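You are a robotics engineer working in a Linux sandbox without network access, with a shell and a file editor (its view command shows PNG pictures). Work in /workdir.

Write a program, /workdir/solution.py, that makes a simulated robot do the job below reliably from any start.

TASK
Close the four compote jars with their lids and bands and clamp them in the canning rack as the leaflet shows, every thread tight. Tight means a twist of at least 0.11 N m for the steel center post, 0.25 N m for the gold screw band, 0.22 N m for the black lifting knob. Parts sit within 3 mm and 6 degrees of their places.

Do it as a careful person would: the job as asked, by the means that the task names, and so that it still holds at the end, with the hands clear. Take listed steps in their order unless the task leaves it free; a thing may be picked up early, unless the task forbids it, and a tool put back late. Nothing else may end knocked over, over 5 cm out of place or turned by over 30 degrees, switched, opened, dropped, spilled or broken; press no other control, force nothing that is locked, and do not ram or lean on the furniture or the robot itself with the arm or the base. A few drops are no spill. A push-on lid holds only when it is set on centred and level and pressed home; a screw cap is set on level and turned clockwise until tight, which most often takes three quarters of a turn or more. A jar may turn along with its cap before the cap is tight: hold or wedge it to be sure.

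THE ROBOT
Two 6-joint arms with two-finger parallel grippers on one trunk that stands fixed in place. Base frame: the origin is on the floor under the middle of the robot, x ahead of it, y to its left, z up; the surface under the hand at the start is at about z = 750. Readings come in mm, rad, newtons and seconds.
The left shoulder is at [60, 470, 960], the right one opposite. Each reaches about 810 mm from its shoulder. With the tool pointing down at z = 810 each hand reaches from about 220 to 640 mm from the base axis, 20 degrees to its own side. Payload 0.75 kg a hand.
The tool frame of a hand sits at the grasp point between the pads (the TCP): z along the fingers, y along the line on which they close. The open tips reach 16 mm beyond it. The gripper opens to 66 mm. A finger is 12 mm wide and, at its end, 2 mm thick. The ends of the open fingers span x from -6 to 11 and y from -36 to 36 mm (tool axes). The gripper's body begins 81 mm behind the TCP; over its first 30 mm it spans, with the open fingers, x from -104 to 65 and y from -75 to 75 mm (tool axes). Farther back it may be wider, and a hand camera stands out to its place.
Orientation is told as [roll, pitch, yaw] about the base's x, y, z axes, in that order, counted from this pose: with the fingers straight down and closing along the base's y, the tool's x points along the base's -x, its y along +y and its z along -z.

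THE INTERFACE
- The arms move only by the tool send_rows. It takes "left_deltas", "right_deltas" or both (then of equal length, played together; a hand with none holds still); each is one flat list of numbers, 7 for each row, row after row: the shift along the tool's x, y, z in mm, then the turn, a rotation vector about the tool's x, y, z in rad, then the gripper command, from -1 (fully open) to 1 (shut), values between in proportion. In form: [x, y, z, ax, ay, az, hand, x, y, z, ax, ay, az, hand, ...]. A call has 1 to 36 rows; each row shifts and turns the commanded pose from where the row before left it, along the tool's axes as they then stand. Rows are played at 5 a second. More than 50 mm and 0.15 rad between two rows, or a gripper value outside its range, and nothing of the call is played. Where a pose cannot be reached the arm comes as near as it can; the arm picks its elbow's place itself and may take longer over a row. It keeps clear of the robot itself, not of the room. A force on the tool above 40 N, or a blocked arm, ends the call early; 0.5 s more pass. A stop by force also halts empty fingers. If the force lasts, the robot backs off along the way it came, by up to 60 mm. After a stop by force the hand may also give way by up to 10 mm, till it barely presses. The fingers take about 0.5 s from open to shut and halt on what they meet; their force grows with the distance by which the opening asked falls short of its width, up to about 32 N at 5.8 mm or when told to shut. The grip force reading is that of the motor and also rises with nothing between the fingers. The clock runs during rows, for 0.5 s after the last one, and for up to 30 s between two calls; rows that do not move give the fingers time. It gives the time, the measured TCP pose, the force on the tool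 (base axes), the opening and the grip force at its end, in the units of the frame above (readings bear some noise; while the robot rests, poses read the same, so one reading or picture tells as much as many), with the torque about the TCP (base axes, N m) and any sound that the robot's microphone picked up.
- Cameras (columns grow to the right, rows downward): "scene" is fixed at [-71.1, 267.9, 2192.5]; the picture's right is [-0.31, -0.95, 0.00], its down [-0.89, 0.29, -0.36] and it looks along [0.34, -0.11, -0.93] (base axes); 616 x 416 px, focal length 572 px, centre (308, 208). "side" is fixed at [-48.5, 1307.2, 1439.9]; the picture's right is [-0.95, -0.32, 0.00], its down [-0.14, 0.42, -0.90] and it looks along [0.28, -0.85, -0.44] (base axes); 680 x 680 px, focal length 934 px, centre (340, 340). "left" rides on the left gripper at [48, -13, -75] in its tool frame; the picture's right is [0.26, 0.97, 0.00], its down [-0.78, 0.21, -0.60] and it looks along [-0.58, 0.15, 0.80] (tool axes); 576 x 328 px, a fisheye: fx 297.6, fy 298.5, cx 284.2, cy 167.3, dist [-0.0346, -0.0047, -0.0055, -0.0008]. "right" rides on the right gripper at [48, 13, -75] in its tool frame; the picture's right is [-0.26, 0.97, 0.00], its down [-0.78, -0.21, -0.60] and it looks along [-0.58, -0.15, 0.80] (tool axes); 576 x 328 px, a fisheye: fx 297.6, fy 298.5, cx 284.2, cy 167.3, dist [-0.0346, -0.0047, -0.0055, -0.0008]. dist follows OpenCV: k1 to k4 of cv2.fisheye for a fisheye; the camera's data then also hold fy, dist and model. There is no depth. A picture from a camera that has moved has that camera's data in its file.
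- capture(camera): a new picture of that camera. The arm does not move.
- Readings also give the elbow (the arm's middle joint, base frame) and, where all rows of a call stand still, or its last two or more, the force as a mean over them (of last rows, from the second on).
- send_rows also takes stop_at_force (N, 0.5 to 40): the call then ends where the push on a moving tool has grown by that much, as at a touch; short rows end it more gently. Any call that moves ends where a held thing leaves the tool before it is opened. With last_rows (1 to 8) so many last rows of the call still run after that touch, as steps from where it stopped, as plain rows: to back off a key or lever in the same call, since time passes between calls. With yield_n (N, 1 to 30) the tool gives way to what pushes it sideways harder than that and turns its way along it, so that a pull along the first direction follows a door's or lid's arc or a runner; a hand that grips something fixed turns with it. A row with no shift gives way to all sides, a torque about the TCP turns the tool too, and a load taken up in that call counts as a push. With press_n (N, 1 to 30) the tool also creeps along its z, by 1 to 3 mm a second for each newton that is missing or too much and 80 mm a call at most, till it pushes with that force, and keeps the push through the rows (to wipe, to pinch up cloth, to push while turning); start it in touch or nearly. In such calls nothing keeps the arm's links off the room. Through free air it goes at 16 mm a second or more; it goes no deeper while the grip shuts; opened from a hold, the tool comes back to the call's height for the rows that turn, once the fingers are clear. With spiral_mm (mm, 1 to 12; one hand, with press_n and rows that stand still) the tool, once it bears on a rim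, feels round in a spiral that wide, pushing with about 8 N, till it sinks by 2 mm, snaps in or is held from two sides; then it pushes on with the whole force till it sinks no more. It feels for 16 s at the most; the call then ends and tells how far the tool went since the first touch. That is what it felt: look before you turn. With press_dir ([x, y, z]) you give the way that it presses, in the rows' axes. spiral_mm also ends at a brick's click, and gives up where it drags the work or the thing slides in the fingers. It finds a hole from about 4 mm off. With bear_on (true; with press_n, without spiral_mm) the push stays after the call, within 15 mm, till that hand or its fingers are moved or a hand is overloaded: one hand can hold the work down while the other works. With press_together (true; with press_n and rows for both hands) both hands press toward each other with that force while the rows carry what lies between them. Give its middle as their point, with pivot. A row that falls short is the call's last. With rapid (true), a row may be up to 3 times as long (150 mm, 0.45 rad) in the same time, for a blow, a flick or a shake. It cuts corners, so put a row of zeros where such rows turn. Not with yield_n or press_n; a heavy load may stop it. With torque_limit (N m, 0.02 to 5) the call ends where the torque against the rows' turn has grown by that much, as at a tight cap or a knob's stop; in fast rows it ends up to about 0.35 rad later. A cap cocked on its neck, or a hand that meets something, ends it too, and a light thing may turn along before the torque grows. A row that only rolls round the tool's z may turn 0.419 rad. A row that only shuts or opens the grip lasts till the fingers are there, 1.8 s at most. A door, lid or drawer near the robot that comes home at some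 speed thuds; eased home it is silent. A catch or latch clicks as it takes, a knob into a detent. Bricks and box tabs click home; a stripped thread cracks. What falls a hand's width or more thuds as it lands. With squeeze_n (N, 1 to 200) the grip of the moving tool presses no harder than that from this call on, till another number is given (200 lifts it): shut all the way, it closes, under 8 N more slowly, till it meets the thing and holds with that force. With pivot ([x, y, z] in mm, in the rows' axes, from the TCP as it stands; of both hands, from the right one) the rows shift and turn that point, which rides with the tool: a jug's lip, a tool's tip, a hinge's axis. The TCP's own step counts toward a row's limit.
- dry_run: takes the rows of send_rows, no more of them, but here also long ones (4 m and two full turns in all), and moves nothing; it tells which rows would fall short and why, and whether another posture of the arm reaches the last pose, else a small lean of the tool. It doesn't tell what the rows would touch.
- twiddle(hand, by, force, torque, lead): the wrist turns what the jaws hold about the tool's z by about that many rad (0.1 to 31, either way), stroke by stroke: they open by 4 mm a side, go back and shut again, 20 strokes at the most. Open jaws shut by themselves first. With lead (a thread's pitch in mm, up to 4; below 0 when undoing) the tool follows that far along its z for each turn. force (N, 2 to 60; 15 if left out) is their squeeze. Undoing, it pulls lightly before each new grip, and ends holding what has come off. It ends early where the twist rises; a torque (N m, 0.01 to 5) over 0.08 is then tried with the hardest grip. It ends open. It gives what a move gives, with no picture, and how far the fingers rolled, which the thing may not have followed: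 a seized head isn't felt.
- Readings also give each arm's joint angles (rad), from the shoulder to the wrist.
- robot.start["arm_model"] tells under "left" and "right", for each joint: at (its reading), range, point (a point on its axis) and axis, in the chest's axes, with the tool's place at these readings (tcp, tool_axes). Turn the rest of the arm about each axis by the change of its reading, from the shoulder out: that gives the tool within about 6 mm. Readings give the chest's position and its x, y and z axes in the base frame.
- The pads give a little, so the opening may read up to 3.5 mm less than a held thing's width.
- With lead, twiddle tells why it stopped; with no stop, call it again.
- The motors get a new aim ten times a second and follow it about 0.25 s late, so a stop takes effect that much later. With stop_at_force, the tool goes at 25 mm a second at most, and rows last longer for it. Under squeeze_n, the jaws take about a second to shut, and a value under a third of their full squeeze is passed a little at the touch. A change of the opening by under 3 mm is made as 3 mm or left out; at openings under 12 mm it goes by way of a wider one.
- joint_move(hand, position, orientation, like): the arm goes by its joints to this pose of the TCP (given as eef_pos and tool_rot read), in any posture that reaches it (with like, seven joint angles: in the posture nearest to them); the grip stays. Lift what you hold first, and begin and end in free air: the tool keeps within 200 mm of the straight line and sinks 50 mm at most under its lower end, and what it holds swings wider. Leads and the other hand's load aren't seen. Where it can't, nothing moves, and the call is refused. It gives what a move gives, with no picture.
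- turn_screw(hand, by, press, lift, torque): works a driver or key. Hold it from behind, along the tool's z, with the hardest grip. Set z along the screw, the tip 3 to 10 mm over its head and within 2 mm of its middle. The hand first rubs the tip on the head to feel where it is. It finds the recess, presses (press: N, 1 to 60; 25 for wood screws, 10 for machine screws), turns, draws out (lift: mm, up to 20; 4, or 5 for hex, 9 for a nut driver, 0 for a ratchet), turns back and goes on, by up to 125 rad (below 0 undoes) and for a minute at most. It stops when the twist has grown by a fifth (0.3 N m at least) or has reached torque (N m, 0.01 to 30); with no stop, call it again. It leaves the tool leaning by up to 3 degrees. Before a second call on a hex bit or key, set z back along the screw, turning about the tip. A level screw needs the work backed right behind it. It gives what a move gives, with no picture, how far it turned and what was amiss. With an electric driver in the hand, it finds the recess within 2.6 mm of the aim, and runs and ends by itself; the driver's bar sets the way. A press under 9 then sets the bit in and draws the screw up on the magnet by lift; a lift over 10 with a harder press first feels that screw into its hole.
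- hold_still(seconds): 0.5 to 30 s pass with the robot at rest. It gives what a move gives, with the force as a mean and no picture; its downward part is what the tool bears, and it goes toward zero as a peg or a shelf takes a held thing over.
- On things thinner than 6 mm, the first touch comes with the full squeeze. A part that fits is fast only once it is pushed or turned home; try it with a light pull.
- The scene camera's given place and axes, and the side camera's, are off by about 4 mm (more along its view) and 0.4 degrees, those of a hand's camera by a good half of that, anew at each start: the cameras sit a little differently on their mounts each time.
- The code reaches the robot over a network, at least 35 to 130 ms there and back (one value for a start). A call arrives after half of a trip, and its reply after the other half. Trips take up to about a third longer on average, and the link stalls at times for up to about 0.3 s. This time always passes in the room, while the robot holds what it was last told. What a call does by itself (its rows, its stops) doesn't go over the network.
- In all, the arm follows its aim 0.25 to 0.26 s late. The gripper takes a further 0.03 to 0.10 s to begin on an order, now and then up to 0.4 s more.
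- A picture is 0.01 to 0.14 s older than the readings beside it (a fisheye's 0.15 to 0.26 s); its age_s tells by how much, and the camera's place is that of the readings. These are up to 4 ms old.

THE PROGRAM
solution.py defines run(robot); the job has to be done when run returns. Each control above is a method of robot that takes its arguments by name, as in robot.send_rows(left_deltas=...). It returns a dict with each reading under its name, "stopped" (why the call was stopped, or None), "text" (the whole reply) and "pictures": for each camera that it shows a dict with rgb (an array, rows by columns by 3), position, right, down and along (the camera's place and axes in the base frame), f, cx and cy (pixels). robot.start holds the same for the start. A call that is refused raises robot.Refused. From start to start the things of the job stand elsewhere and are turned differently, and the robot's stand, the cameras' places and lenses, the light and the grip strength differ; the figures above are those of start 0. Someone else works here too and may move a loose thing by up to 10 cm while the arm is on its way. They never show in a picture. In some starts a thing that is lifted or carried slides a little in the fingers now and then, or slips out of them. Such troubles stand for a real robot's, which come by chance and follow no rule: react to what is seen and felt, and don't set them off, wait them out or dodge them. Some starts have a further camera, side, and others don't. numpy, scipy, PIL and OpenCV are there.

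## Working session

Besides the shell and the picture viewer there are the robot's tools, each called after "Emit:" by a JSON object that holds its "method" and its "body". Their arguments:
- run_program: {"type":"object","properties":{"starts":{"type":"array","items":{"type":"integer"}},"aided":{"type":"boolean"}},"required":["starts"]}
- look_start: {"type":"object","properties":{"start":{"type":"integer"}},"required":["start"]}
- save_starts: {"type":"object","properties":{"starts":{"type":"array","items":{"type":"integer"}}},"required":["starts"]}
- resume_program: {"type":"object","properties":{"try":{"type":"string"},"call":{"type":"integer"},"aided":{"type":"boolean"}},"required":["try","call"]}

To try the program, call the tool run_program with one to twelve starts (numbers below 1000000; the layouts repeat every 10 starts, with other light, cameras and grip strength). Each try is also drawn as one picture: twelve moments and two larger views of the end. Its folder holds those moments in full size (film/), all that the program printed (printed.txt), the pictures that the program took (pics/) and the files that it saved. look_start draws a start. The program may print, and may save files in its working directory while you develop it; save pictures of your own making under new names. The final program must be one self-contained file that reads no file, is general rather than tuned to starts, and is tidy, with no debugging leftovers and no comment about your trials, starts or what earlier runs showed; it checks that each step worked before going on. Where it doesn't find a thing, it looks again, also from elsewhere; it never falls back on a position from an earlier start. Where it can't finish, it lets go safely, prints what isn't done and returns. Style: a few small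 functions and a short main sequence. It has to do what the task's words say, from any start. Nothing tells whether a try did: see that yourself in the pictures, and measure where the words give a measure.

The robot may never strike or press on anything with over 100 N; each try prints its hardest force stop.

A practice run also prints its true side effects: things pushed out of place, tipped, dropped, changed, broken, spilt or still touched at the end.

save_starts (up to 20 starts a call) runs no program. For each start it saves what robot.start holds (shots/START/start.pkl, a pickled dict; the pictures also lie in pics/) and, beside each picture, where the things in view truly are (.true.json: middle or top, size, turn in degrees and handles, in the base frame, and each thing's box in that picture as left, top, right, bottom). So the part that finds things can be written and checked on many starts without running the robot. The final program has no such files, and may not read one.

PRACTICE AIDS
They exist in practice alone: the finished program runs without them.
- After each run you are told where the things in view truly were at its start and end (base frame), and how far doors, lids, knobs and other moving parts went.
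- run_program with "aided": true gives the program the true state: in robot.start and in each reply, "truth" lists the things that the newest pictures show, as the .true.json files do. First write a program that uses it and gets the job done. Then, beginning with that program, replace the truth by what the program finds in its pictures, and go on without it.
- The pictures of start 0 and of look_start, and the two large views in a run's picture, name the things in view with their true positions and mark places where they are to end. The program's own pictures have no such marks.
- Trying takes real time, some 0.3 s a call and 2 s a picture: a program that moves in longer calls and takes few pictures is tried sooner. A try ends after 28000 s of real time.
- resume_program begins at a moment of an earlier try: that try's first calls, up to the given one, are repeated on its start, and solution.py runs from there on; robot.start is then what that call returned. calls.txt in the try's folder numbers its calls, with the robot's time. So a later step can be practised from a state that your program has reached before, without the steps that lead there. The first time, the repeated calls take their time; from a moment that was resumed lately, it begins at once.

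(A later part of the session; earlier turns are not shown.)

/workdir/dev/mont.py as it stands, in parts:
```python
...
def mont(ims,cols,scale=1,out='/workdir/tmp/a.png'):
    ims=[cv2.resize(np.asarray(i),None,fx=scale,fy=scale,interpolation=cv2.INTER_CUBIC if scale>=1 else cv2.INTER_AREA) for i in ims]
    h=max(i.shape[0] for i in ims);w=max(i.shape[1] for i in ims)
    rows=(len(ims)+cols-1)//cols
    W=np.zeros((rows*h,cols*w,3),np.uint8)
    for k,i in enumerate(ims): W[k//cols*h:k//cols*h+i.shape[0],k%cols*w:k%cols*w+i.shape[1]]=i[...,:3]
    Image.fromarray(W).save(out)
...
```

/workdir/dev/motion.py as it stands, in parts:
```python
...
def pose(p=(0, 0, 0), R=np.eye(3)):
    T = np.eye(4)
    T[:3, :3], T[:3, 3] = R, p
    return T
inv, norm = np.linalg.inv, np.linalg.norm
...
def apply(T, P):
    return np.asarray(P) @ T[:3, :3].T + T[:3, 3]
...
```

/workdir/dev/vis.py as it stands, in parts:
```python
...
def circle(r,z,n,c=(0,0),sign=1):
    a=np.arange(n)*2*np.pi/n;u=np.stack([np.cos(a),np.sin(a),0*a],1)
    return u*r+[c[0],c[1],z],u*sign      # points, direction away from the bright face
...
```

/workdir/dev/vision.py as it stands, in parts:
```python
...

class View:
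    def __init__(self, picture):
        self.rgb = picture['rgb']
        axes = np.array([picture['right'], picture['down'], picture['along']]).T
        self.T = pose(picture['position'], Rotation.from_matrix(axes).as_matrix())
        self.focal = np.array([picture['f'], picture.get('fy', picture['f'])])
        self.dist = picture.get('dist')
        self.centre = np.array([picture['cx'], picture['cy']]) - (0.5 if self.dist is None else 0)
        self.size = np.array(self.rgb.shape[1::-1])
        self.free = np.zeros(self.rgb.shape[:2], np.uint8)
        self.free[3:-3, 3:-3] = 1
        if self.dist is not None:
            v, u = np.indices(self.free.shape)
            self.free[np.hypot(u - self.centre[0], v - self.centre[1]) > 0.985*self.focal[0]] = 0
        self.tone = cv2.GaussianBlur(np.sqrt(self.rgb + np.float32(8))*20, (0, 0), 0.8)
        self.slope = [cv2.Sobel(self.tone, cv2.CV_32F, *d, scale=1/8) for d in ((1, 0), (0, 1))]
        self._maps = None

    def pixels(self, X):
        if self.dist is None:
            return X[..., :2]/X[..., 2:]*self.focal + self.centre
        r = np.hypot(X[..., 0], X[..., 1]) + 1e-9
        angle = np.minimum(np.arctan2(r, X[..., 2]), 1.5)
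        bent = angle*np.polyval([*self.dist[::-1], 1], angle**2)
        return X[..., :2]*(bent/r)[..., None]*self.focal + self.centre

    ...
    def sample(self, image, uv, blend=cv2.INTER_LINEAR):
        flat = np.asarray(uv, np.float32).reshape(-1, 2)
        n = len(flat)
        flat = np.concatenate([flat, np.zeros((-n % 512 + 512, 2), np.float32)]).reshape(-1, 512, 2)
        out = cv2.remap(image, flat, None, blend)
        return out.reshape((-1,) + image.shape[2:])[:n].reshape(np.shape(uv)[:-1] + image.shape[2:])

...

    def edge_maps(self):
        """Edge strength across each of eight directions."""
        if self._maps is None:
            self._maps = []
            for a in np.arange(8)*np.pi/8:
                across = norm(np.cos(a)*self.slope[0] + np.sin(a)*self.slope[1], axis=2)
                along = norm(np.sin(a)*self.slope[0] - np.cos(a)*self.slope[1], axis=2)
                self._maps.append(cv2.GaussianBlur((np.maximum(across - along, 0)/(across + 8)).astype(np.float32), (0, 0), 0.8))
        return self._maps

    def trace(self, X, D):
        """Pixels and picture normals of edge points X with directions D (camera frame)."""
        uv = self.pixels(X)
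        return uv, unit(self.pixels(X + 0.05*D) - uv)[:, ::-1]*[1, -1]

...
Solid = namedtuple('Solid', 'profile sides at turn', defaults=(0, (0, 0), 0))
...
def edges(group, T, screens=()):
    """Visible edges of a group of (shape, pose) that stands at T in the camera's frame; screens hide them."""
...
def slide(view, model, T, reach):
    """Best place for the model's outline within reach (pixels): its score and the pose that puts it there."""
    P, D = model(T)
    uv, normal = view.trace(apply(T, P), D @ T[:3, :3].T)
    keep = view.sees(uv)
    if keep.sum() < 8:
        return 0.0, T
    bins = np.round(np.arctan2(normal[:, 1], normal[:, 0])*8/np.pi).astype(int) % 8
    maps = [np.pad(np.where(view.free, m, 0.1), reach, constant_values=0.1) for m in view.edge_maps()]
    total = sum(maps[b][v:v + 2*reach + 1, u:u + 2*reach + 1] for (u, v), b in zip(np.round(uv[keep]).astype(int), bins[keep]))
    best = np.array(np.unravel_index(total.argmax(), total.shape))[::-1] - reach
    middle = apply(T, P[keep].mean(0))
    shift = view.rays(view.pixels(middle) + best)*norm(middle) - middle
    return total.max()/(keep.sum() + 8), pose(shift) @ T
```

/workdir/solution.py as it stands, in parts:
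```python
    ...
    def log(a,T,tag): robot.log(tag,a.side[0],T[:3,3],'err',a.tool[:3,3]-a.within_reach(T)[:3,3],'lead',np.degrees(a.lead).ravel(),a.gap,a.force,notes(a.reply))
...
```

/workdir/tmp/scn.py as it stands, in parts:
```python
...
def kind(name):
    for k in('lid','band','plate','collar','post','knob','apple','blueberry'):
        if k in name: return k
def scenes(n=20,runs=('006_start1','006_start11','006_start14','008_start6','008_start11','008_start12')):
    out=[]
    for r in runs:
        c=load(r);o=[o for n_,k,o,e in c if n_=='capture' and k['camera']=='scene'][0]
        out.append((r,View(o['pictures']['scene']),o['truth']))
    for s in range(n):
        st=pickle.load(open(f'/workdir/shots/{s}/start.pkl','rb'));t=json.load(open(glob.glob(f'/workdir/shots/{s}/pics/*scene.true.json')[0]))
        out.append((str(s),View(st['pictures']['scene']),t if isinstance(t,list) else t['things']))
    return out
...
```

View /workdir/tmp/a.png

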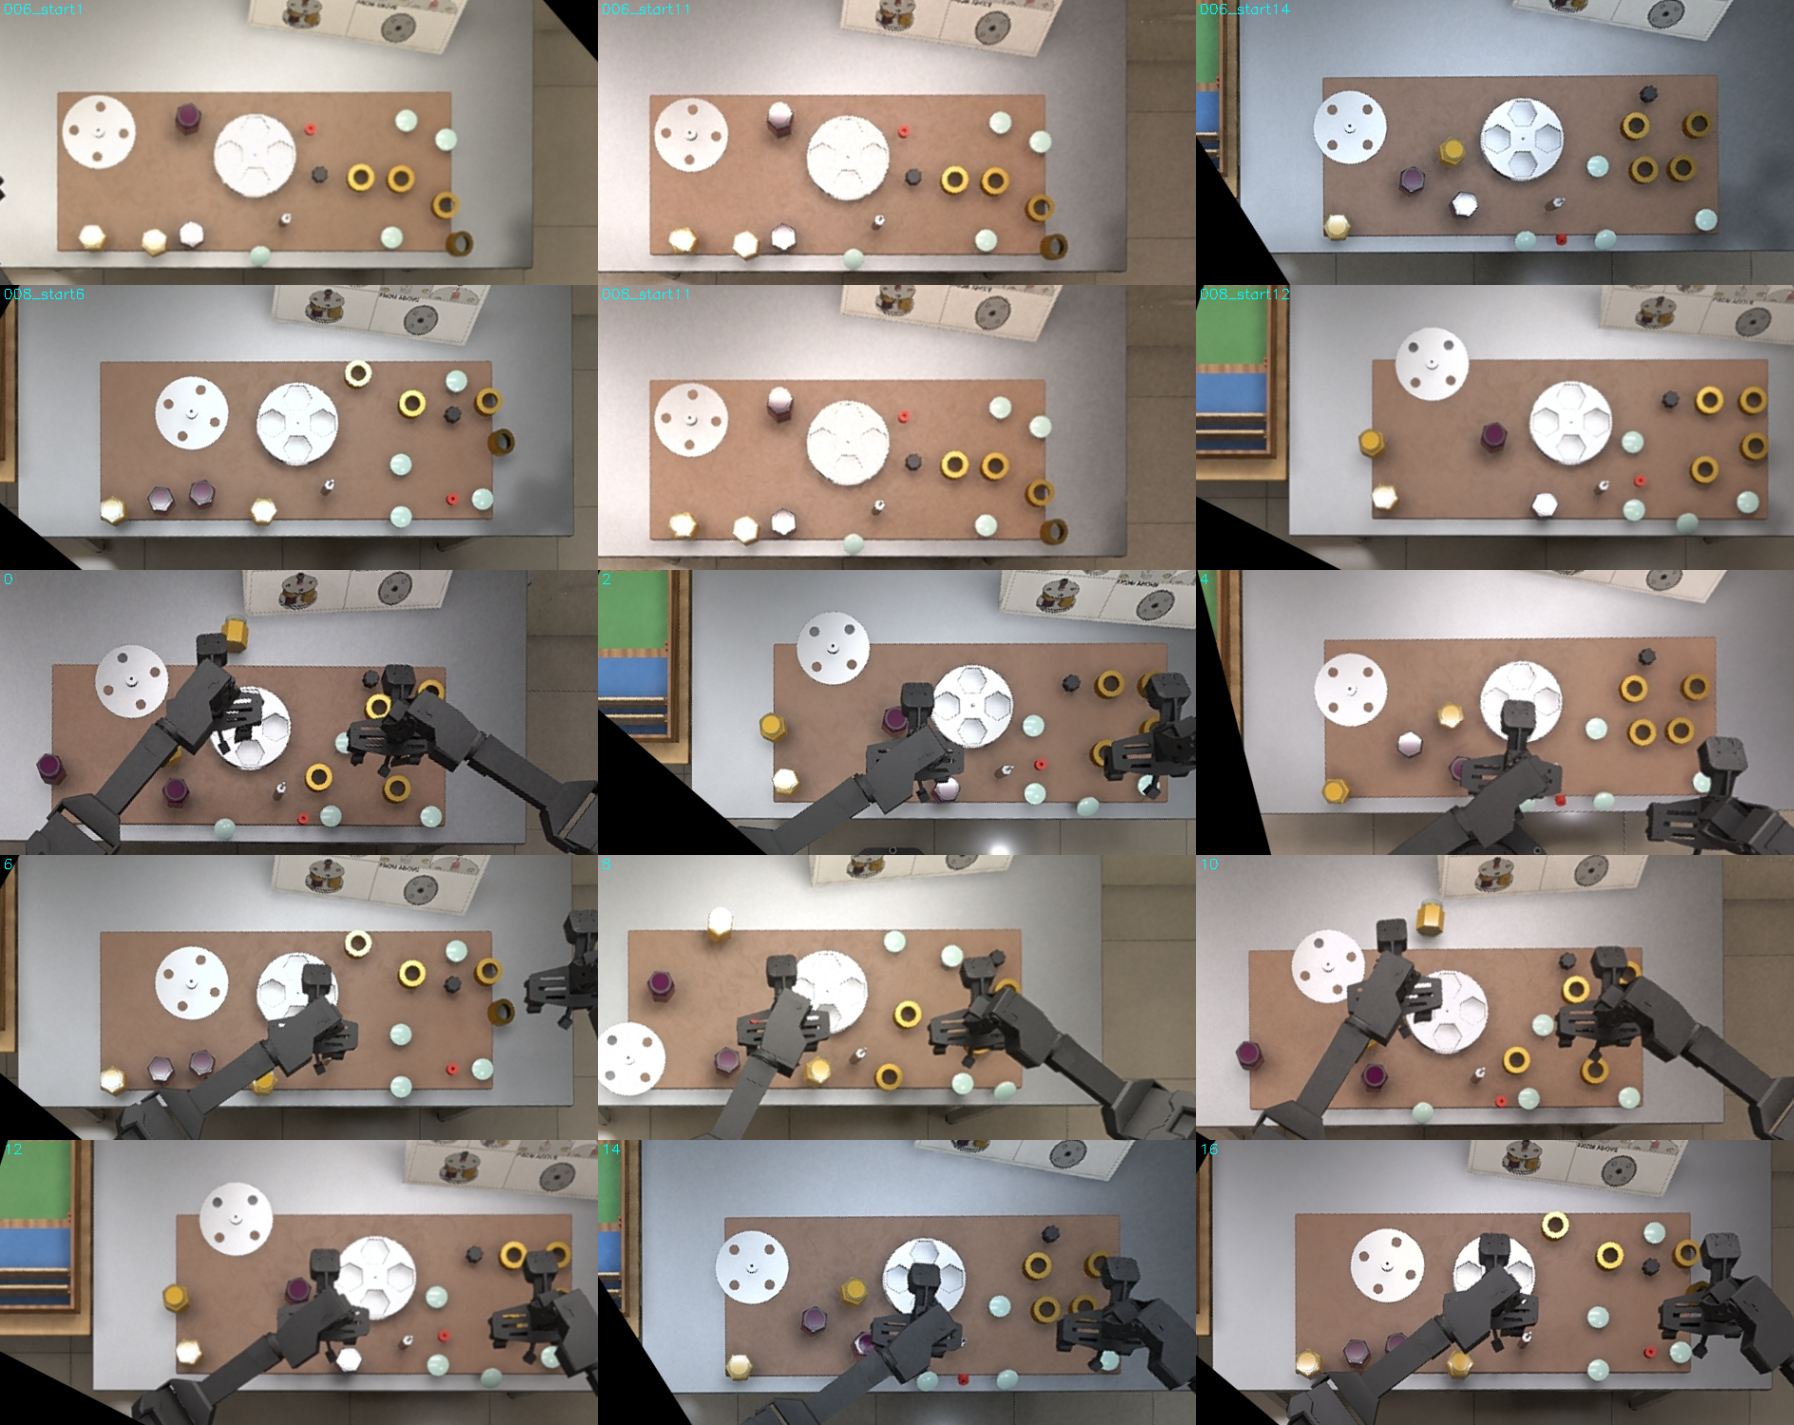

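```bash
cd /workdir; python3 - <<'E'
s=open('dev/vision.py').read()
a=s.index('    def edge_maps(self):');b=s.index('    def trace(')
s=s[:a]+s[b:]
s=s.replace("""        self.tone = cv2.GaussianBlur(np.sqrt(self.rgb + np.float32(8))*20, (0, 0), 0.8)
        self.slope = [cv2.Sobel(self.tone, cv2.CV_32F, *d, scale=1/8) for d in ((1, 0), (0, 1))]
        self._maps = None
""","""        self.slope = slopes(self.rgb)
        self.edge_maps = edge_maps(self.slope)
""").replace("view.edge_maps()","view.edge_maps")
s=s.replace("class View:",'''def slopes(rgb):
    tone = cv2.GaussianBlur(np.sqrt(rgb + np.float32(8))*20, (0, 0), 0.8)
    return [cv2.Sobel(tone, cv2.CV_32F, *d, scale=1/8) for d in ((1, 0), (0, 1))]

def edge_maps(slope):
    """Edge strength, from 0 to 1, across each of eight directions."""
    xx, xy, yy = ((slope[i]*slope[j]).sum(2) for i, j in ((0, 0), (0, 1), (1, 1)))
    across = [np.sqrt(np.abs(np.cos(a)**2*xx + np.sin(2*a)*xy + np.sin(a)**2*yy)) for a in np.arange(8)*np.pi/8]
    return [cv2.GaussianBlur((np.maximum(e - across[k - 4], 0)/(e + 8)).astype(np.float32), (0, 0), 0.8) for k, e in enumerate(across)]

def colours(rgb):
    """Red over green, green over blue and brightness, all as logarithms."""
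    L = np.log(rgb + np.float32(12))
    return np.stack([L[..., 0] - L[..., 1], L[..., 1] - L[..., 2], L.mean(-1)], -1)

class View:''')
open('dev/vision.py','w').write(s)
E
cat > dev/survey.py <<'E'
from parts import *

class Plan:
    """The scene camera's picture, laid flat just above the board, and where each kind of thing may lie in it."""
    CELL, HEIGHT = 2.0, 775.0

    def __init__(self, view):
        self.eye = view.T[:3, 3]
        self.xy = np.stack(np.meshgrid(np.arange(150, 820, self.CELL), np.arange(-760, 800, self.CELL), indexing='ij'), -1)
        uv = view.pixels(apply(inv(view.T), np.dstack([self.xy, np.full(self.xy.shape[:2], self.HEIGHT)])))
        rgb = view.sample(view.rgb, uv)
        self.edge_maps, colour = edge_maps(slopes(rgb)), colours(rgb)
        middle = colour[(np.abs(self.xy - [470, 50]) < [130, 300]).all(2)]
        self.red, self.yellow, self.bright = np.moveaxis(colour - np.median(middle[middle[:, 0] > np.percentile(middle[:, 0], 40)], 0), 2, 0)
        self.brown = (np.abs(self.red) < 0.075) & (np.abs(self.yellow) < 0.07)
        _, labels, stats, _ = cv2.connectedComponentsWithStats(cv2.morphologyEx(np.uint8(self.brown), cv2.MORPH_OPEN, np.ones((7, 7))))
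        board = self.xy[labels == 1 + stats[1:, cv2.CC_STAT_AREA].argmax()]
        self.board = cv2.boxPoints(cv2.minAreaRect(np.float32(self.at_height(board, BOARD))))

    def at_height(self, xy, z):
        return self.eye[:2] + (xy - self.eye[:2])*(z - self.eye[2])/(self.HEIGHT - self.eye[2])

    def kernel(self, radius):
        n = int(radius/self.CELL) + 3
        v, u = np.mgrid[-n:n + 1, -n:n + 1]*self.CELL
        return np.hypot(u, v), np.round(np.arctan2(v, u)*8/np.pi) % 8

    def ring(self, image, inner, outer):
        """Mean of the image between two radii about each place."""
        r, _ = self.kernel(outer)
        k = np.float32((r >= inner) & (r <= outer))
        return cv2.filter2D(np.float32(image), -1, k/k.sum())

    def rim(self, radius):
        """How well a circle about each place follows edges."""
        r, bins = self.kernel(radius)
        k = np.float32(np.maximum(1 - np.abs(r - radius)/self.CELL, 0))
        return sum(cv2.filter2D(m, -1, k*(bins == b)) for b, m in enumerate(self.edge_maps))/k.sum()

    def likelihood(self, name):
        ramp = lambda image, a, b: np.clip((image - a)/(b - a), 0, 1)
        grey = ramp(self.red, -0.08, -0.14)
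        if name in ('rack', 'plate'):
            radius = 85 if name == 'rack' else 78
            return self.rim(radius)*self.ring(grey, 0, radius - 4)
        if name == 'lid':
            return self.rim(21)*self.ring(ramp(self.red, -0.22, -0.28), 0, 17)
        if name == 'band':
            hollow = ramp(self.ring(self.bright, 18, 24) - self.ring(self.bright, 0, 10), -0.1, 0.2)
            return (self.rim(26) + self.rim(16.5))/2*hollow*ramp(self.ring(self.yellow, 18, 26), -0.1, 0.05)
        if name == 'jar':
            return (self.rim(27) + 0.3)/2*self.ring(~self.brown, 0, 26)**2*ramp(self.rim(27), 0.05, 0.25)
        if name == 'knob':
            return self.rim(16)*self.ring(grey*ramp(self.bright, 0.05, -0.2), 0, 13)
        if name == 'collar':
            return self.ring(ramp(self.red, 0.1, 0.35)*ramp(self.yellow, -0.22, -0.12), 0, 11)*(1 - self.ring(self.red > 0.15, 17, 23))*0.6
        return self.ring(grey, 0, 9)*self.ring(self.brown, 22, 30)**2*0.6

    def find(self, name, count, taken):
        """The likeliest places for a kind of thing, as (score, xy), outside the circles (xy, radius) that are taken."""
        kind = KINDS[name]
        xy = self.at_height(self.xy, BOARD + kind.height*0.7)
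        score = self.likelihood(name)*((xy > self.board.min(0) - [45, 110]) & (xy < self.board.max(0) + [75, 110])).all(2)
        found = []
        for _ in range(count):
            for centre, radius in taken + [(p, kind.radius) for _, p in found]:
                score[norm(xy - centre, axis=2) < radius + 0.6*kind.radius] = 0
            best = np.unravel_index(score.argmax(), score.shape)
            found.append((score[best], xy[best]))
        return found
E
cat >> dev/parts.py <<'E'

TABLE, BOARD = 750.0, 762.0
DECK, FLOOR, POCKET = 17.0, 3.0, 53.2

def around(radius, turn=0.0):
    return [(radius*np.cos(a), radius*np.sin(a)) for a in turn + np.arange(4)*np.pi/2]

Kind = namedtuple('Kind', 'name count radius height width tips period shape')
KINDS = {kind.name: kind for kind in (
    Kind('rack', 1, 85, DECK, 5.5, DECK + 2, np.pi/2,
         [Solid([(85, 0), (85, DECK), (0, DECK)]), Solid([(2.9, DECK), (2.9, DECK + 9), (0, DECK + 9)])]
         + [Solid([(29, DECK), (27.3, DECK), (27.3, DECK - 2)], 6, at, k*np.pi/2) for k, at in enumerate(around(POCKET))]),
    Kind('plate', 1, 78, 15, 26, 5.5, np.pi/2,
         [Solid([(78, 0), (78, 3), (0, 3)]), Solid([(0, 3), (13, 3), (13, 15), (3.1, 15), (3.1, 10)])]
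         + [Solid([(12, 3), (10.75, 3), (10.75, 0)], 0, at) for at in around(53.3, np.pi/4)]),
    Kind('band', 4, 27, 20.3, 54, 6, 0, [Solid([(0, 0), (27, 0), (27, 20.3), (16.7, 20.3), (16.7, 18)])]),
    Kind('lid', 4, 22, 14, 44, 4, 0, [Solid([(0, 7.1), (22, 7.1), (22, 12), (0, 14)])]),
    Kind('collar', 1, 11, 13, 22, 3, 0, [Solid([(0, 0), (10.8, 0), (10.8, 13), (3.6, 13), (3.6, 5)])]),
    Kind('knob', 1, 17, 25, 34, 10, 0, [Solid([(0, 13), (16.4, 13), (16.4, 22.5), (14, 25), (0, 25)])]),
    Kind('jar', 4, 29, 62, 50, 27, np.pi/3,
         [Solid([(0, 4.5), (25, 4.5), (25, 45.5), (0, 52)], 6), Solid([(17.7, 46), (17.7, 55), (0, 55)])]),
    Kind('post', 1, 10.5, 96, 18, 34, np.pi/3,
         [Solid([(0, 0), (9, 0), (9, 59.6), (0, 59.6)], 6), Solid([(3, 59.6), (3, 95.5), (0, 95.5)])]))}
E
cat > tmp/t14.py <<'E'
import sys; sys.path.insert(0,'/workdir/tmp')
from scn import *; from survey import *
for n,v,tr in scenes(int(sys.argv[1])):
    t0=time.time();p=Plan(v);taken=[];out=[]
    for name,K in KINDS.items():
        f=p.find(name,K.count+1,taken);taken=taken+[(xy,K.radius) for s,xy in f[:-1]]
        T=[t['centre'][:2] for t in tr if kind(t['name']).replace('apple','jar').replace('blueberry','jar')==name]
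        e=[min([norm(xy-t) for t in T]+[999]) for s,xy in f]
        out.append(f"{name} {f[-2][0]:.2f}/{f[-1][0]:.2f}"+(f" e{max(e[:-1]):.0f}" if T else ''))
    print(n[-7:].rjust(7),' | '.join(out),np.r_[p.board.min(0),p.board.max(0)].round(),round(time.time()-t0,1))
E
python3 tmp/t14.py 6
```

```text
_start1 rack 0.66/0.33 | plate 0.64/0.25 e9 | band 0.38/0.15 e14 | lid 0.40/0.01 e11 | collar 0.60/0.14 e6 | knob 0.40/0.08 e8 | jar 0.37/0.21 e8 | post 0.59/0.39 e6 [ 274. -293.  611.  540.] 2.0
start11 rack 0.60/0.32 | plate 0.62/0.18 e5 | band 0.37/0.15 e6 | lid 0.39/0.14 e8 | collar 0.59/0.18 e5 | knob 0.41/0.12 e3 | jar 0.38/0.26 e10 | post 0.60/0.47 e6 [ 268. -286.  606.  554.] 2.0
start14 rack 0.68/0.26 | plate 0.56/0.25 e16 | band 0.53/0.19 e14 | lid 0.48/0.02 e15 | collar 0.59/0.17 e11 | knob 0.39/0.18 e11 | jar 0.33/0.24 e15 | post 0.60/0.57 e278 [ 306. -446.  647.  393.] 2.1
_start6 rack 0.69/0.26 | plate 0.63/0.25 e13 | band 0.40/0.18 e15 | lid 0.61/0.02 e12 | collar 0.60/0.12 e10 | knob 0.40/0.18 e12 | jar 0.35/0.35 e510 | post 0.60/0.59 e277 [ 310. -379.  645.  450.] 1.9
start11 rack 0.60/0.32 | plate 0.63/0.18 e5 | band 0.36/0.14 e6 | lid 0.39/0.13 e8 | collar 0.60/0.16 e5 | knob 0.42/0.13 e5 | jar 0.38/0.24 e10 | post 0.60/0.45 e6 [ 268. -286.  606.  554.] 1.8
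start12 rack 0.68/0.28 | plate 0.60/0.19 e14 | band 0.60/0.18 e15 | lid 0.44/0.02 e13 | collar 0.60/0.10 e12 | knob 0.39/0.27 e11 | jar 0.37/0.35 e12 | post 0.59/0.59 e215 [ 310. -548.  649.  290.] 2.0
      0 rack 0.52/0.30 | plate 0.56/0.33 e5 | band 0.36/0.24 e5 | lid 0.31/0.02 e8 | collar 0.60/0.13 e8 | knob 0.40/0.39 e3 | jar 0.30/0.29 e353 | post 0.55/0.52 e6 [ 263. -283.  607.  409.] 1.9
      1 rack 0.48/0.20 | plate 0.20/0.17 e779 | band 0.15/0.14 e83 | lid 0.05/0.01 e11 | collar 0.60/0.14 e6 | knob 0.29/0.28 e235 | jar 0.27/0.25 e498 | post 0.58/0.26 e5 [ 274. -293.  611.  240.] 1.9
      2 rack 0.67/0.25 | plate 0.50/0.23 e11 | band 0.19/0.19 e12 | lid 0.32/0.02 e11 | collar 0.60/0.14 e9 | knob 0.38/0.37 e9 | jar 0.34/0.34 e585 | post 0.60/0.59 e213 [ 313. -544.  651.  292.] 1.9
      3 rack 0.33/0.26 | plate 0.51/0.19 e12 | band 0.20/0.18 e334 | lid 0.02/0.01 e40 | collar 0.59/0.10 e7 | knob 0.40/0.29 e8 | jar 0.31/0.28 e487 | post 0.57/0.44 e10 [ 257. -286.  597.  547.] 1.9
      4 rack 0.63/0.24 | plate 0.57/0.24 e8 | band 0.58/0.15 e10 | lid 0.15/0.02 e12 | collar 0.57/0.11 e8 | knob 0.39/0.29 e6 | jar 0.28/0.28 e251 | post 0.60/0.23 e294 [ 322. -442.  662.  393.] 2.0
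      5 rack 0.69/0.21 | plate 0.34/0.23 e3 | band 0.28/0.15 e4 | lid 0.25/0.04 e5 | collar 0.60/0.14 e3 | knob 0.41/0.32 e4 | jar 0.30/0.30 e586 | post 0.60/0.49 e6 [ 266. -286.  603.  459.] 1.9
```

```bash
cd /workdir; cat > tmp/t15.py <<'E'
import sys; sys.path.insert(0,'/workdir/tmp')
from scn import *; from survey import *
ims=[]
for n,v,tr in scenes(0)[2:6:1]:
    if n=='008_start11': continue
    p=Plan(v);taken=[]
    im=v.sample(v.rgb,v.pixels(apply(inv(v.T),np.dstack([p.xy,0*p.xy[...,0]+775]))))[::-1,::-1].copy()
    for name,K in KINDS.items():
        f=p.find(name,K.count+1,taken);taken=taken+[(xy,K.radius) for s,xy in f[:-1]]
        if name in('jar','post'):
            for s,xy in f:
                c=(int((800-xy[1])/2),int((820-xy[0])/2));cv2.circle(im,c,int(K.radius/2),(0,255,0),1);cv2.putText(im,f'{name[0]}{s:.2f}',(c[0]+12,c[1]),0,.4,(0,0,255),1)
    ims+=[im,np.uint8(np.dstack([p.brown*120,p.rim(27)*400,p.brown*120]).clip(0,255))[::-1,::-1]]
mont(ims,2,1)
E
python3 tmp/t15.py
```

```text
(no output)
```

View /workdir/tmp/a.png

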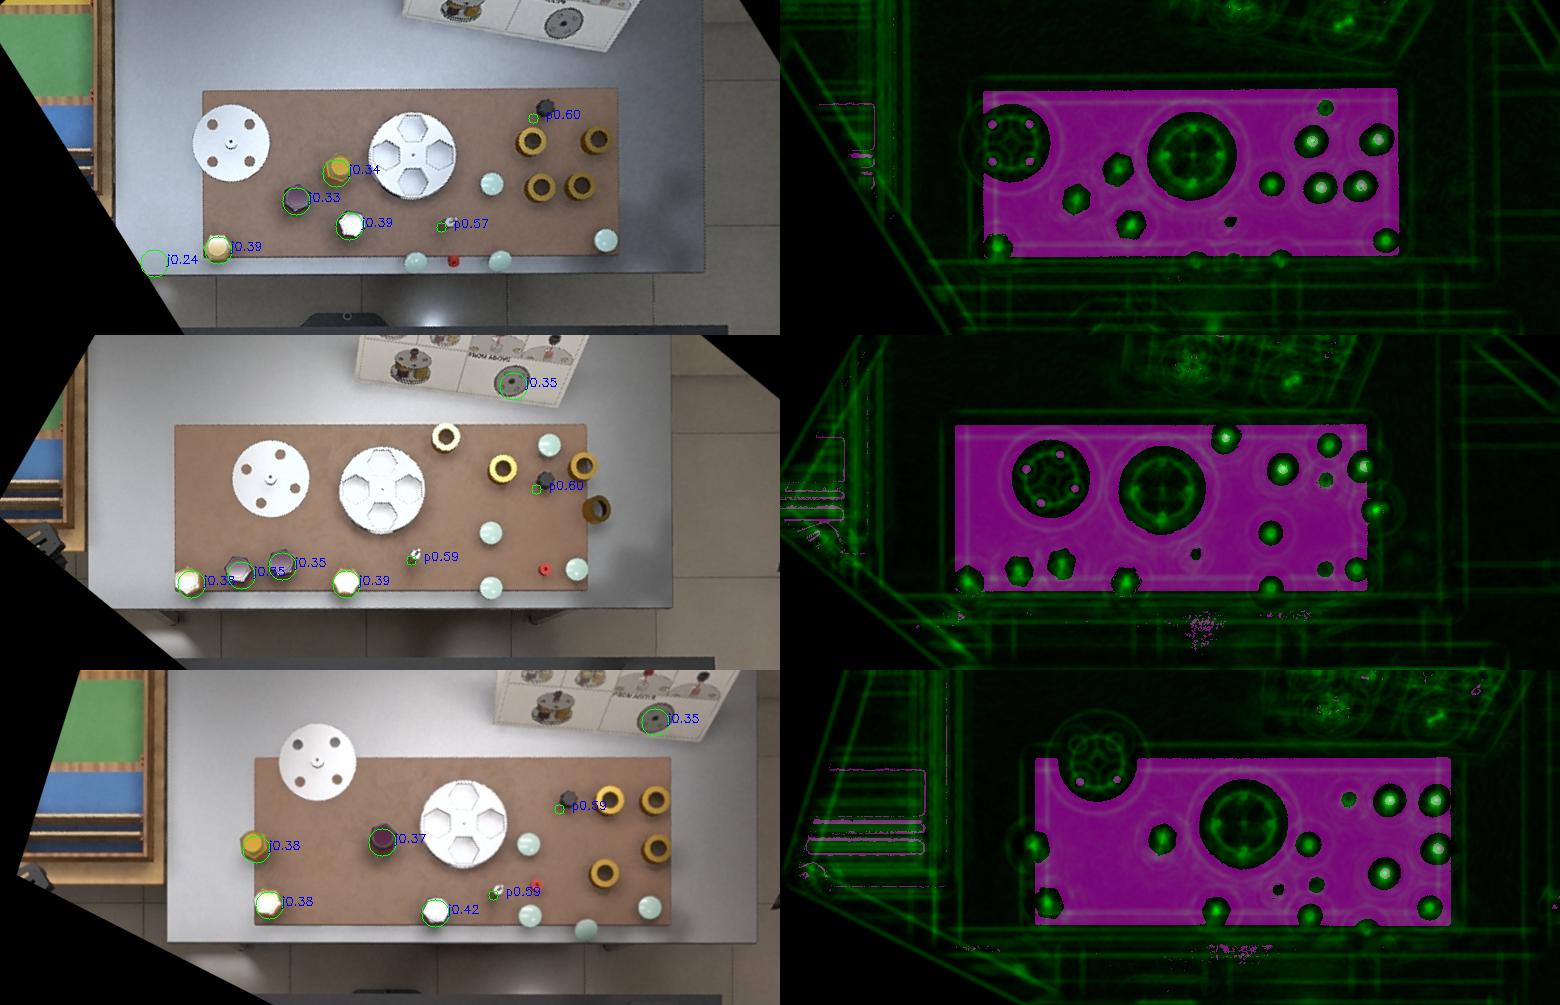

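```bash
cd /workdir; python3 - <<'E'
s=open('dev/survey.py').read()
a=s.index('    def find(')
s=s[:a]+'''    def find(self, name, count, taken):
        """The likeliest things of a kind, best first, away from those that are taken."""
        kind = KINDS[name]
        xy = self.at_height(self.xy, BOARD + kind.height*0.7)
        score = self.likelihood(name)*((xy > self.board.min(0) - [45, 110]) & (xy < self.board.max(0) + [65, 110])).all(2)
        found, new = [], taken
        for _ in range(count):
            for thing in new:
                for z in (BOARD, thing.top):
                    seen = self.eye[:2] + (thing.centre[:2] - self.shift - self.eye[:2])*(self.HEIGHT - self.eye[2])/(z - self.eye[2])
                    cell = np.round((seen - self.xy[0, 0])/self.CELL).astype(int)
                    cv2.circle(score, cell[::-1].tolist(), int((thing.kind.radius + 0.5*kind.radius)/self.CELL), 0, -1)
            best = np.unravel_index(score.argmax(), score.shape)
            new = [Thing(kind, pose([*(xy[best] + self.shift), BOARD]), score[best])]
            found += new
        return found
'''
s=s.replace("def __init__(self, view):\n        self.eye = view.T[:3, 3]","def __init__(self, view, shift):\n        self.eye, self.shift = view.T[:3, 3], shift")
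s=s.replace("""            return (self.rim(27) + 0.3)/2*self.ring(~self.brown, 0, 26)**2*ramp(self.rim(27), 0.05, 0.25)""",
"""            filled = np.max([ramp(self.yellow, 0.05, 0.15), ramp(self.red - self.yellow, 0, 0.1)*(self.yellow < -0.1),
                             ramp(self.bright, 0.15, 0.35)], 0)
            return np.minimum(self.rim(27), 0.35)*self.ring(~self.brown, 0, 26)**2*ramp(self.ring(filled, 0, 24), -0.1, 0.5)*1.5""")
open('dev/survey.py','w').write(s)
open('dev/parts.py','a').write('''
class Thing:
    """A part and the pose of its foot."""

    def __init__(self, kind, T, score=1.0):
        self.kind, self.T, self.score = kind, T, score

    @property
    def centre(self):
        return apply(self.T, [0, 0, self.kind.height/2])

    @property
    def tilt(self):
        return np.arccos(np.clip(self.T[2, 2], -1, 1))

    @property
    def top(self):
        return self.centre[2] + self.kind.height/2*abs(self.T[2, 2]) + self.kind.radius*np.sin(self.tilt)
''')
s=open('tmp/t14.py').read()
s=s.replace("Plan(v)","Plan(v,np.zeros(2))").replace("taken+[(xy,K.radius) for s,xy in f[:-1]]","taken+f[:-1];f=[(t.score,t.centre[:2]) for t in f]")
open('tmp/t14.py','w').write(s)
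E
python3 tmp/t14.py 20 | cut -c1-215
```

```text
_start1 rack 0.66/0.33 | plate 0.64/0.25 e9 | band 0.38/0.15 e14 | lid 0.40/0.01 e11 | collar 0.60/0.13 e6 | knob 0.40/0.08 e8 | jar 0.51/0.30 e8 | post 0.59/0.25 e6 [ 274. -293.  611.  540.] 0.8
start11 rack 0.60/0.32 | plate 0.62/0.18 e5 | band 0.37/0.15 e6 | lid 0.39/0.14 e8 | collar 0.59/0.15 e5 | knob 0.41/0.12 e3 | jar 0.52/0.36 e9 | post 0.60/0.27 e6 [ 268. -286.  606.  554.] 0.8
start14 rack 0.68/0.26 | plate 0.56/0.25 e16 | band 0.53/0.19 e14 | lid 0.48/0.03 e15 | collar 0.59/0.12 e11 | knob 0.39/0.18 e11 | jar 0.52/0.34 e20 | post 0.57/0.43 e12 [ 306. -446.  647.  393.] 0.7
_start6 rack 0.69/0.26 | plate 0.63/0.25 e13 | band 0.40/0.18 e15 | lid 0.61/0.02 e12 | collar 0.60/0.14 e10 | knob 0.40/0.16 e12 | jar 0.52/0.30 e13 | post 0.59/0.26 e12 [ 310. -379.  645.  450.] 0.7
start11 rack 0.60/0.32 | plate 0.63/0.18 e5 | band 0.36/0.14 e6 | lid 0.39/0.13 e8 | collar 0.60/0.14 e5 | knob 0.42/0.13 e5 | jar 0.52/0.34 e6 | post 0.60/0.28 e6 [ 268. -286.  606.  554.] 0.7
start12 rack 0.68/0.28 | plate 0.60/0.19 e14 | band 0.60/0.18 e15 | lid 0.44/0.02 e13 | collar 0.60/0.15 e12 | knob 0.39/0.27 e11 | jar 0.52/0.29 e19 | post 0.59/0.34 e12 [ 310. -548.  649.  290.] 0.7
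      0 rack 0.52/0.30 | plate 0.56/0.33 e5 | band 0.36/0.24 e5 | lid 0.31/0.02 e8 | collar 0.60/0.17 e8 | knob 0.40/0.39 e3 | jar 0.31/0.26 e132 | post 0.55/0.44 e6 [ 263. -283.  607.  409.] 0.7
      1 rack 0.48/0.20 | plate 0.20/0.17 e779 | band 0.16/0.15 e83 | lid 0.05/0.01 e11 | collar 0.60/0.13 e6 | knob 0.29/0.28 e235 | jar 0.22/0.20 e201 | post 0.58/0.27 e5 [ 274. -293.  611.  240.] 0.7
      2 rack 0.67/0.25 | plate 0.50/0.23 e11 | band 0.19/0.19 e12 | lid 0.32/0.02 e11 | collar 0.60/0.13 e9 | knob 0.38/0.37 e9 | jar 0.52/0.31 e17 | post 0.59/0.50 e7 [ 313. -544.  651.  292.] 0.8
      3 rack 0.33/0.26 | plate 0.51/0.19 e12 | band 0.20/0.18 e334 | lid 0.03/0.02 e37 | collar 0.59/0.12 e7 | knob 0.40/0.29 e8 | jar 0.30/0.29 e231 | post 0.57/0.44 e10 [ 257. -286.  597.  547.] 0.7
      4 rack 0.63/0.24 | plate 0.57/0.24 e8 | band 0.58/0.15 e10 | lid 0.15/0.02 e12 | collar 0.57/0.11 e8 | knob 0.39/0.29 e6 | jar 0.39/0.38 e9 | post 0.19/0.16 e6 [ 322. -442.  662.  393.] 0.7
      5 rack 0.69/0.21 | plate 0.34/0.23 e3 | band 0.28/0.15 e4 | lid 0.25/0.04 e5 | collar 0.60/0.12 e3 | knob 0.41/0.32 e4 | jar 0.32/0.32 e59 | post 0.60/0.58 e6 [ 266. -286.  603.  459.] 0.7
      6 rack 0.44/0.26 | plate 0.63/0.25 e13 | band 0.41/0.19 e15 | lid 0.63/0.02 e12 | collar 0.60/0.14 e10 | knob 0.40/0.31 e12 | jar 0.39/0.30 e20 | post 0.37/0.20 e45 [ 310. -379.  645.  450.] 0.7
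      7 rack 0.68/0.31 | plate 0.62/0.17 e7 | band 0.41/0.17 e8 | lid 0.67/0.03 e9 | collar 0.60/0.12 e8 | knob 0.47/0.36 e8 | jar 0.51/0.39 e7 | post 0.36/0.31 e10 [ 327. -532.  664.  301.] 0.7
      8 rack 0.46/0.31 | plate 0.53/0.18 e9 | band 0.23/0.20 e436 | lid 0.26/0.02 e8 | collar 0.19/0.07 e17 | knob 0.33/0.33 e6 | jar 0.52/0.28 e14 | post 0.57/0.52 e7 [ 312. -236.  649.  597.] 0.7
      9 rack 0.58/0.24 | plate 0.41/0.21 e21 | band 0.31/0.22 e17 | lid 0.12/0.02 e18 | collar 0.60/0.14 e15 | knob 0.47/0.39 e18 | jar 0.35/0.33 e101 | post 0.58/0.43 e16 [ 303. -445.  641.  390.] 0.7
     10 rack 0.58/0.25 | plate 0.53/0.21 e4 | band 0.33/0.29 e10 | lid 0.42/0.02 e7 | collar 0.60/0.13 e4 | knob 0.36/0.36 e5 | jar 0.34/0.26 e150 | post 0.58/0.43 e5 [ 269. -284.  609.  382.] 0.7
     11 rack 0.45/0.32 | plate 0.62/0.21 e5 | band 0.34/0.19 e8 | lid 0.38/0.09 e8 | collar 0.59/0.14 e5 | knob 0.41/0.34 e3 | jar 0.33/0.33 e142 | post 0.60/0.27 e6 [ 268. -286.  606.  370.] 0.7
     12 rack 0.54/0.27 | plate 0.60/0.25 e14 | band 0.18/0.17 e703 | lid 0.42/0.02 e13 | collar 0.60/0.15 e12 | knob 0.35/0.29 e312 | jar 0.29/0.29 e61 | post 0.59/0.36 e10 [ 310. -548.  649.  290.] 0.7
     13 rack 0.43/0.23 | plate 0.19/0.15 e866 | band 0.32/0.15 e11 | lid 0.02/0.02 e38 | collar 0.58/0.12 e4 | knob 0.40/0.39 e9 | jar 0.29/0.28 e195 | post 0.59/0.47 e4 [ 270. -295.  607.  283.] 0.7
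     14 rack 0.56/0.26 | plate 0.56/0.25 e17 | band 0.37/0.19 e13 | lid 0.49/0.03 e17 | collar 0.59/0.12 e11 | knob 0.39/0.33 e11 | jar 0.36/0.34 e19 | post 0.26/0.26 e213 [ 306. -445.  647.  394.] 0.7
     15 rack 0.71/0.28 | plate 0.62/0.18 e1 | band 0.32/0.21 e6 | lid 0.06/0.02 e18 | collar 0.60/0.15 e1 | knob 0.47/0.45 e2 | jar 0.52/0.34 e7 | post 0.59/0.30 e3 [ 269. -286.  606.  551.] 0.7
     16 rack 0.43/0.27 | plate 0.65/0.26 e9 | band 0.24/0.20 e383 | lid 0.64/0.02 e5 | collar 0.60/0.14 e4 | knob 0.50/0.39 e207 | jar 0.31/0.30 e55 | post 0.60/0.60 e285 [ 311. -385.  652.  453.] 0.7
     17 rack 0.70/0.27 | plate 0.55/0.23 e7 | band 0.37/0.27 e9 | lid 0.49/0.01 e4 | collar 0.54/0.15 e5 | knob 0.34/0.34 e224 | jar 0.32/0.32 e56 | post 0.59/0.58 e239 [ 316. -535.  651.  295.] 0.7
     18 rack 0.72/0.25 | plate 0.27/0.23 e1 | band 0.28/0.22 e11 | lid 0.02/0.01 e41 | collar 0.60/0.13 e5 | knob 0.32/0.30 e8 | jar 0.51/0.31 e11 | post 0.59/0.31 e6 [ 321. -229.  654.  603.] 0.8
     19 rack 0.57/0.25 | plate 0.46/0.20 e12 | band 0.42/0.18 e5 | lid 0.45/0.02 e7 | collar 0.60/0.11 e5 | knob 0.50/0.41 e11 | jar 0.52/0.33 e12 | post 0.59/0.39 e6 [ 315. -438.  651.  392.] 0.7
```

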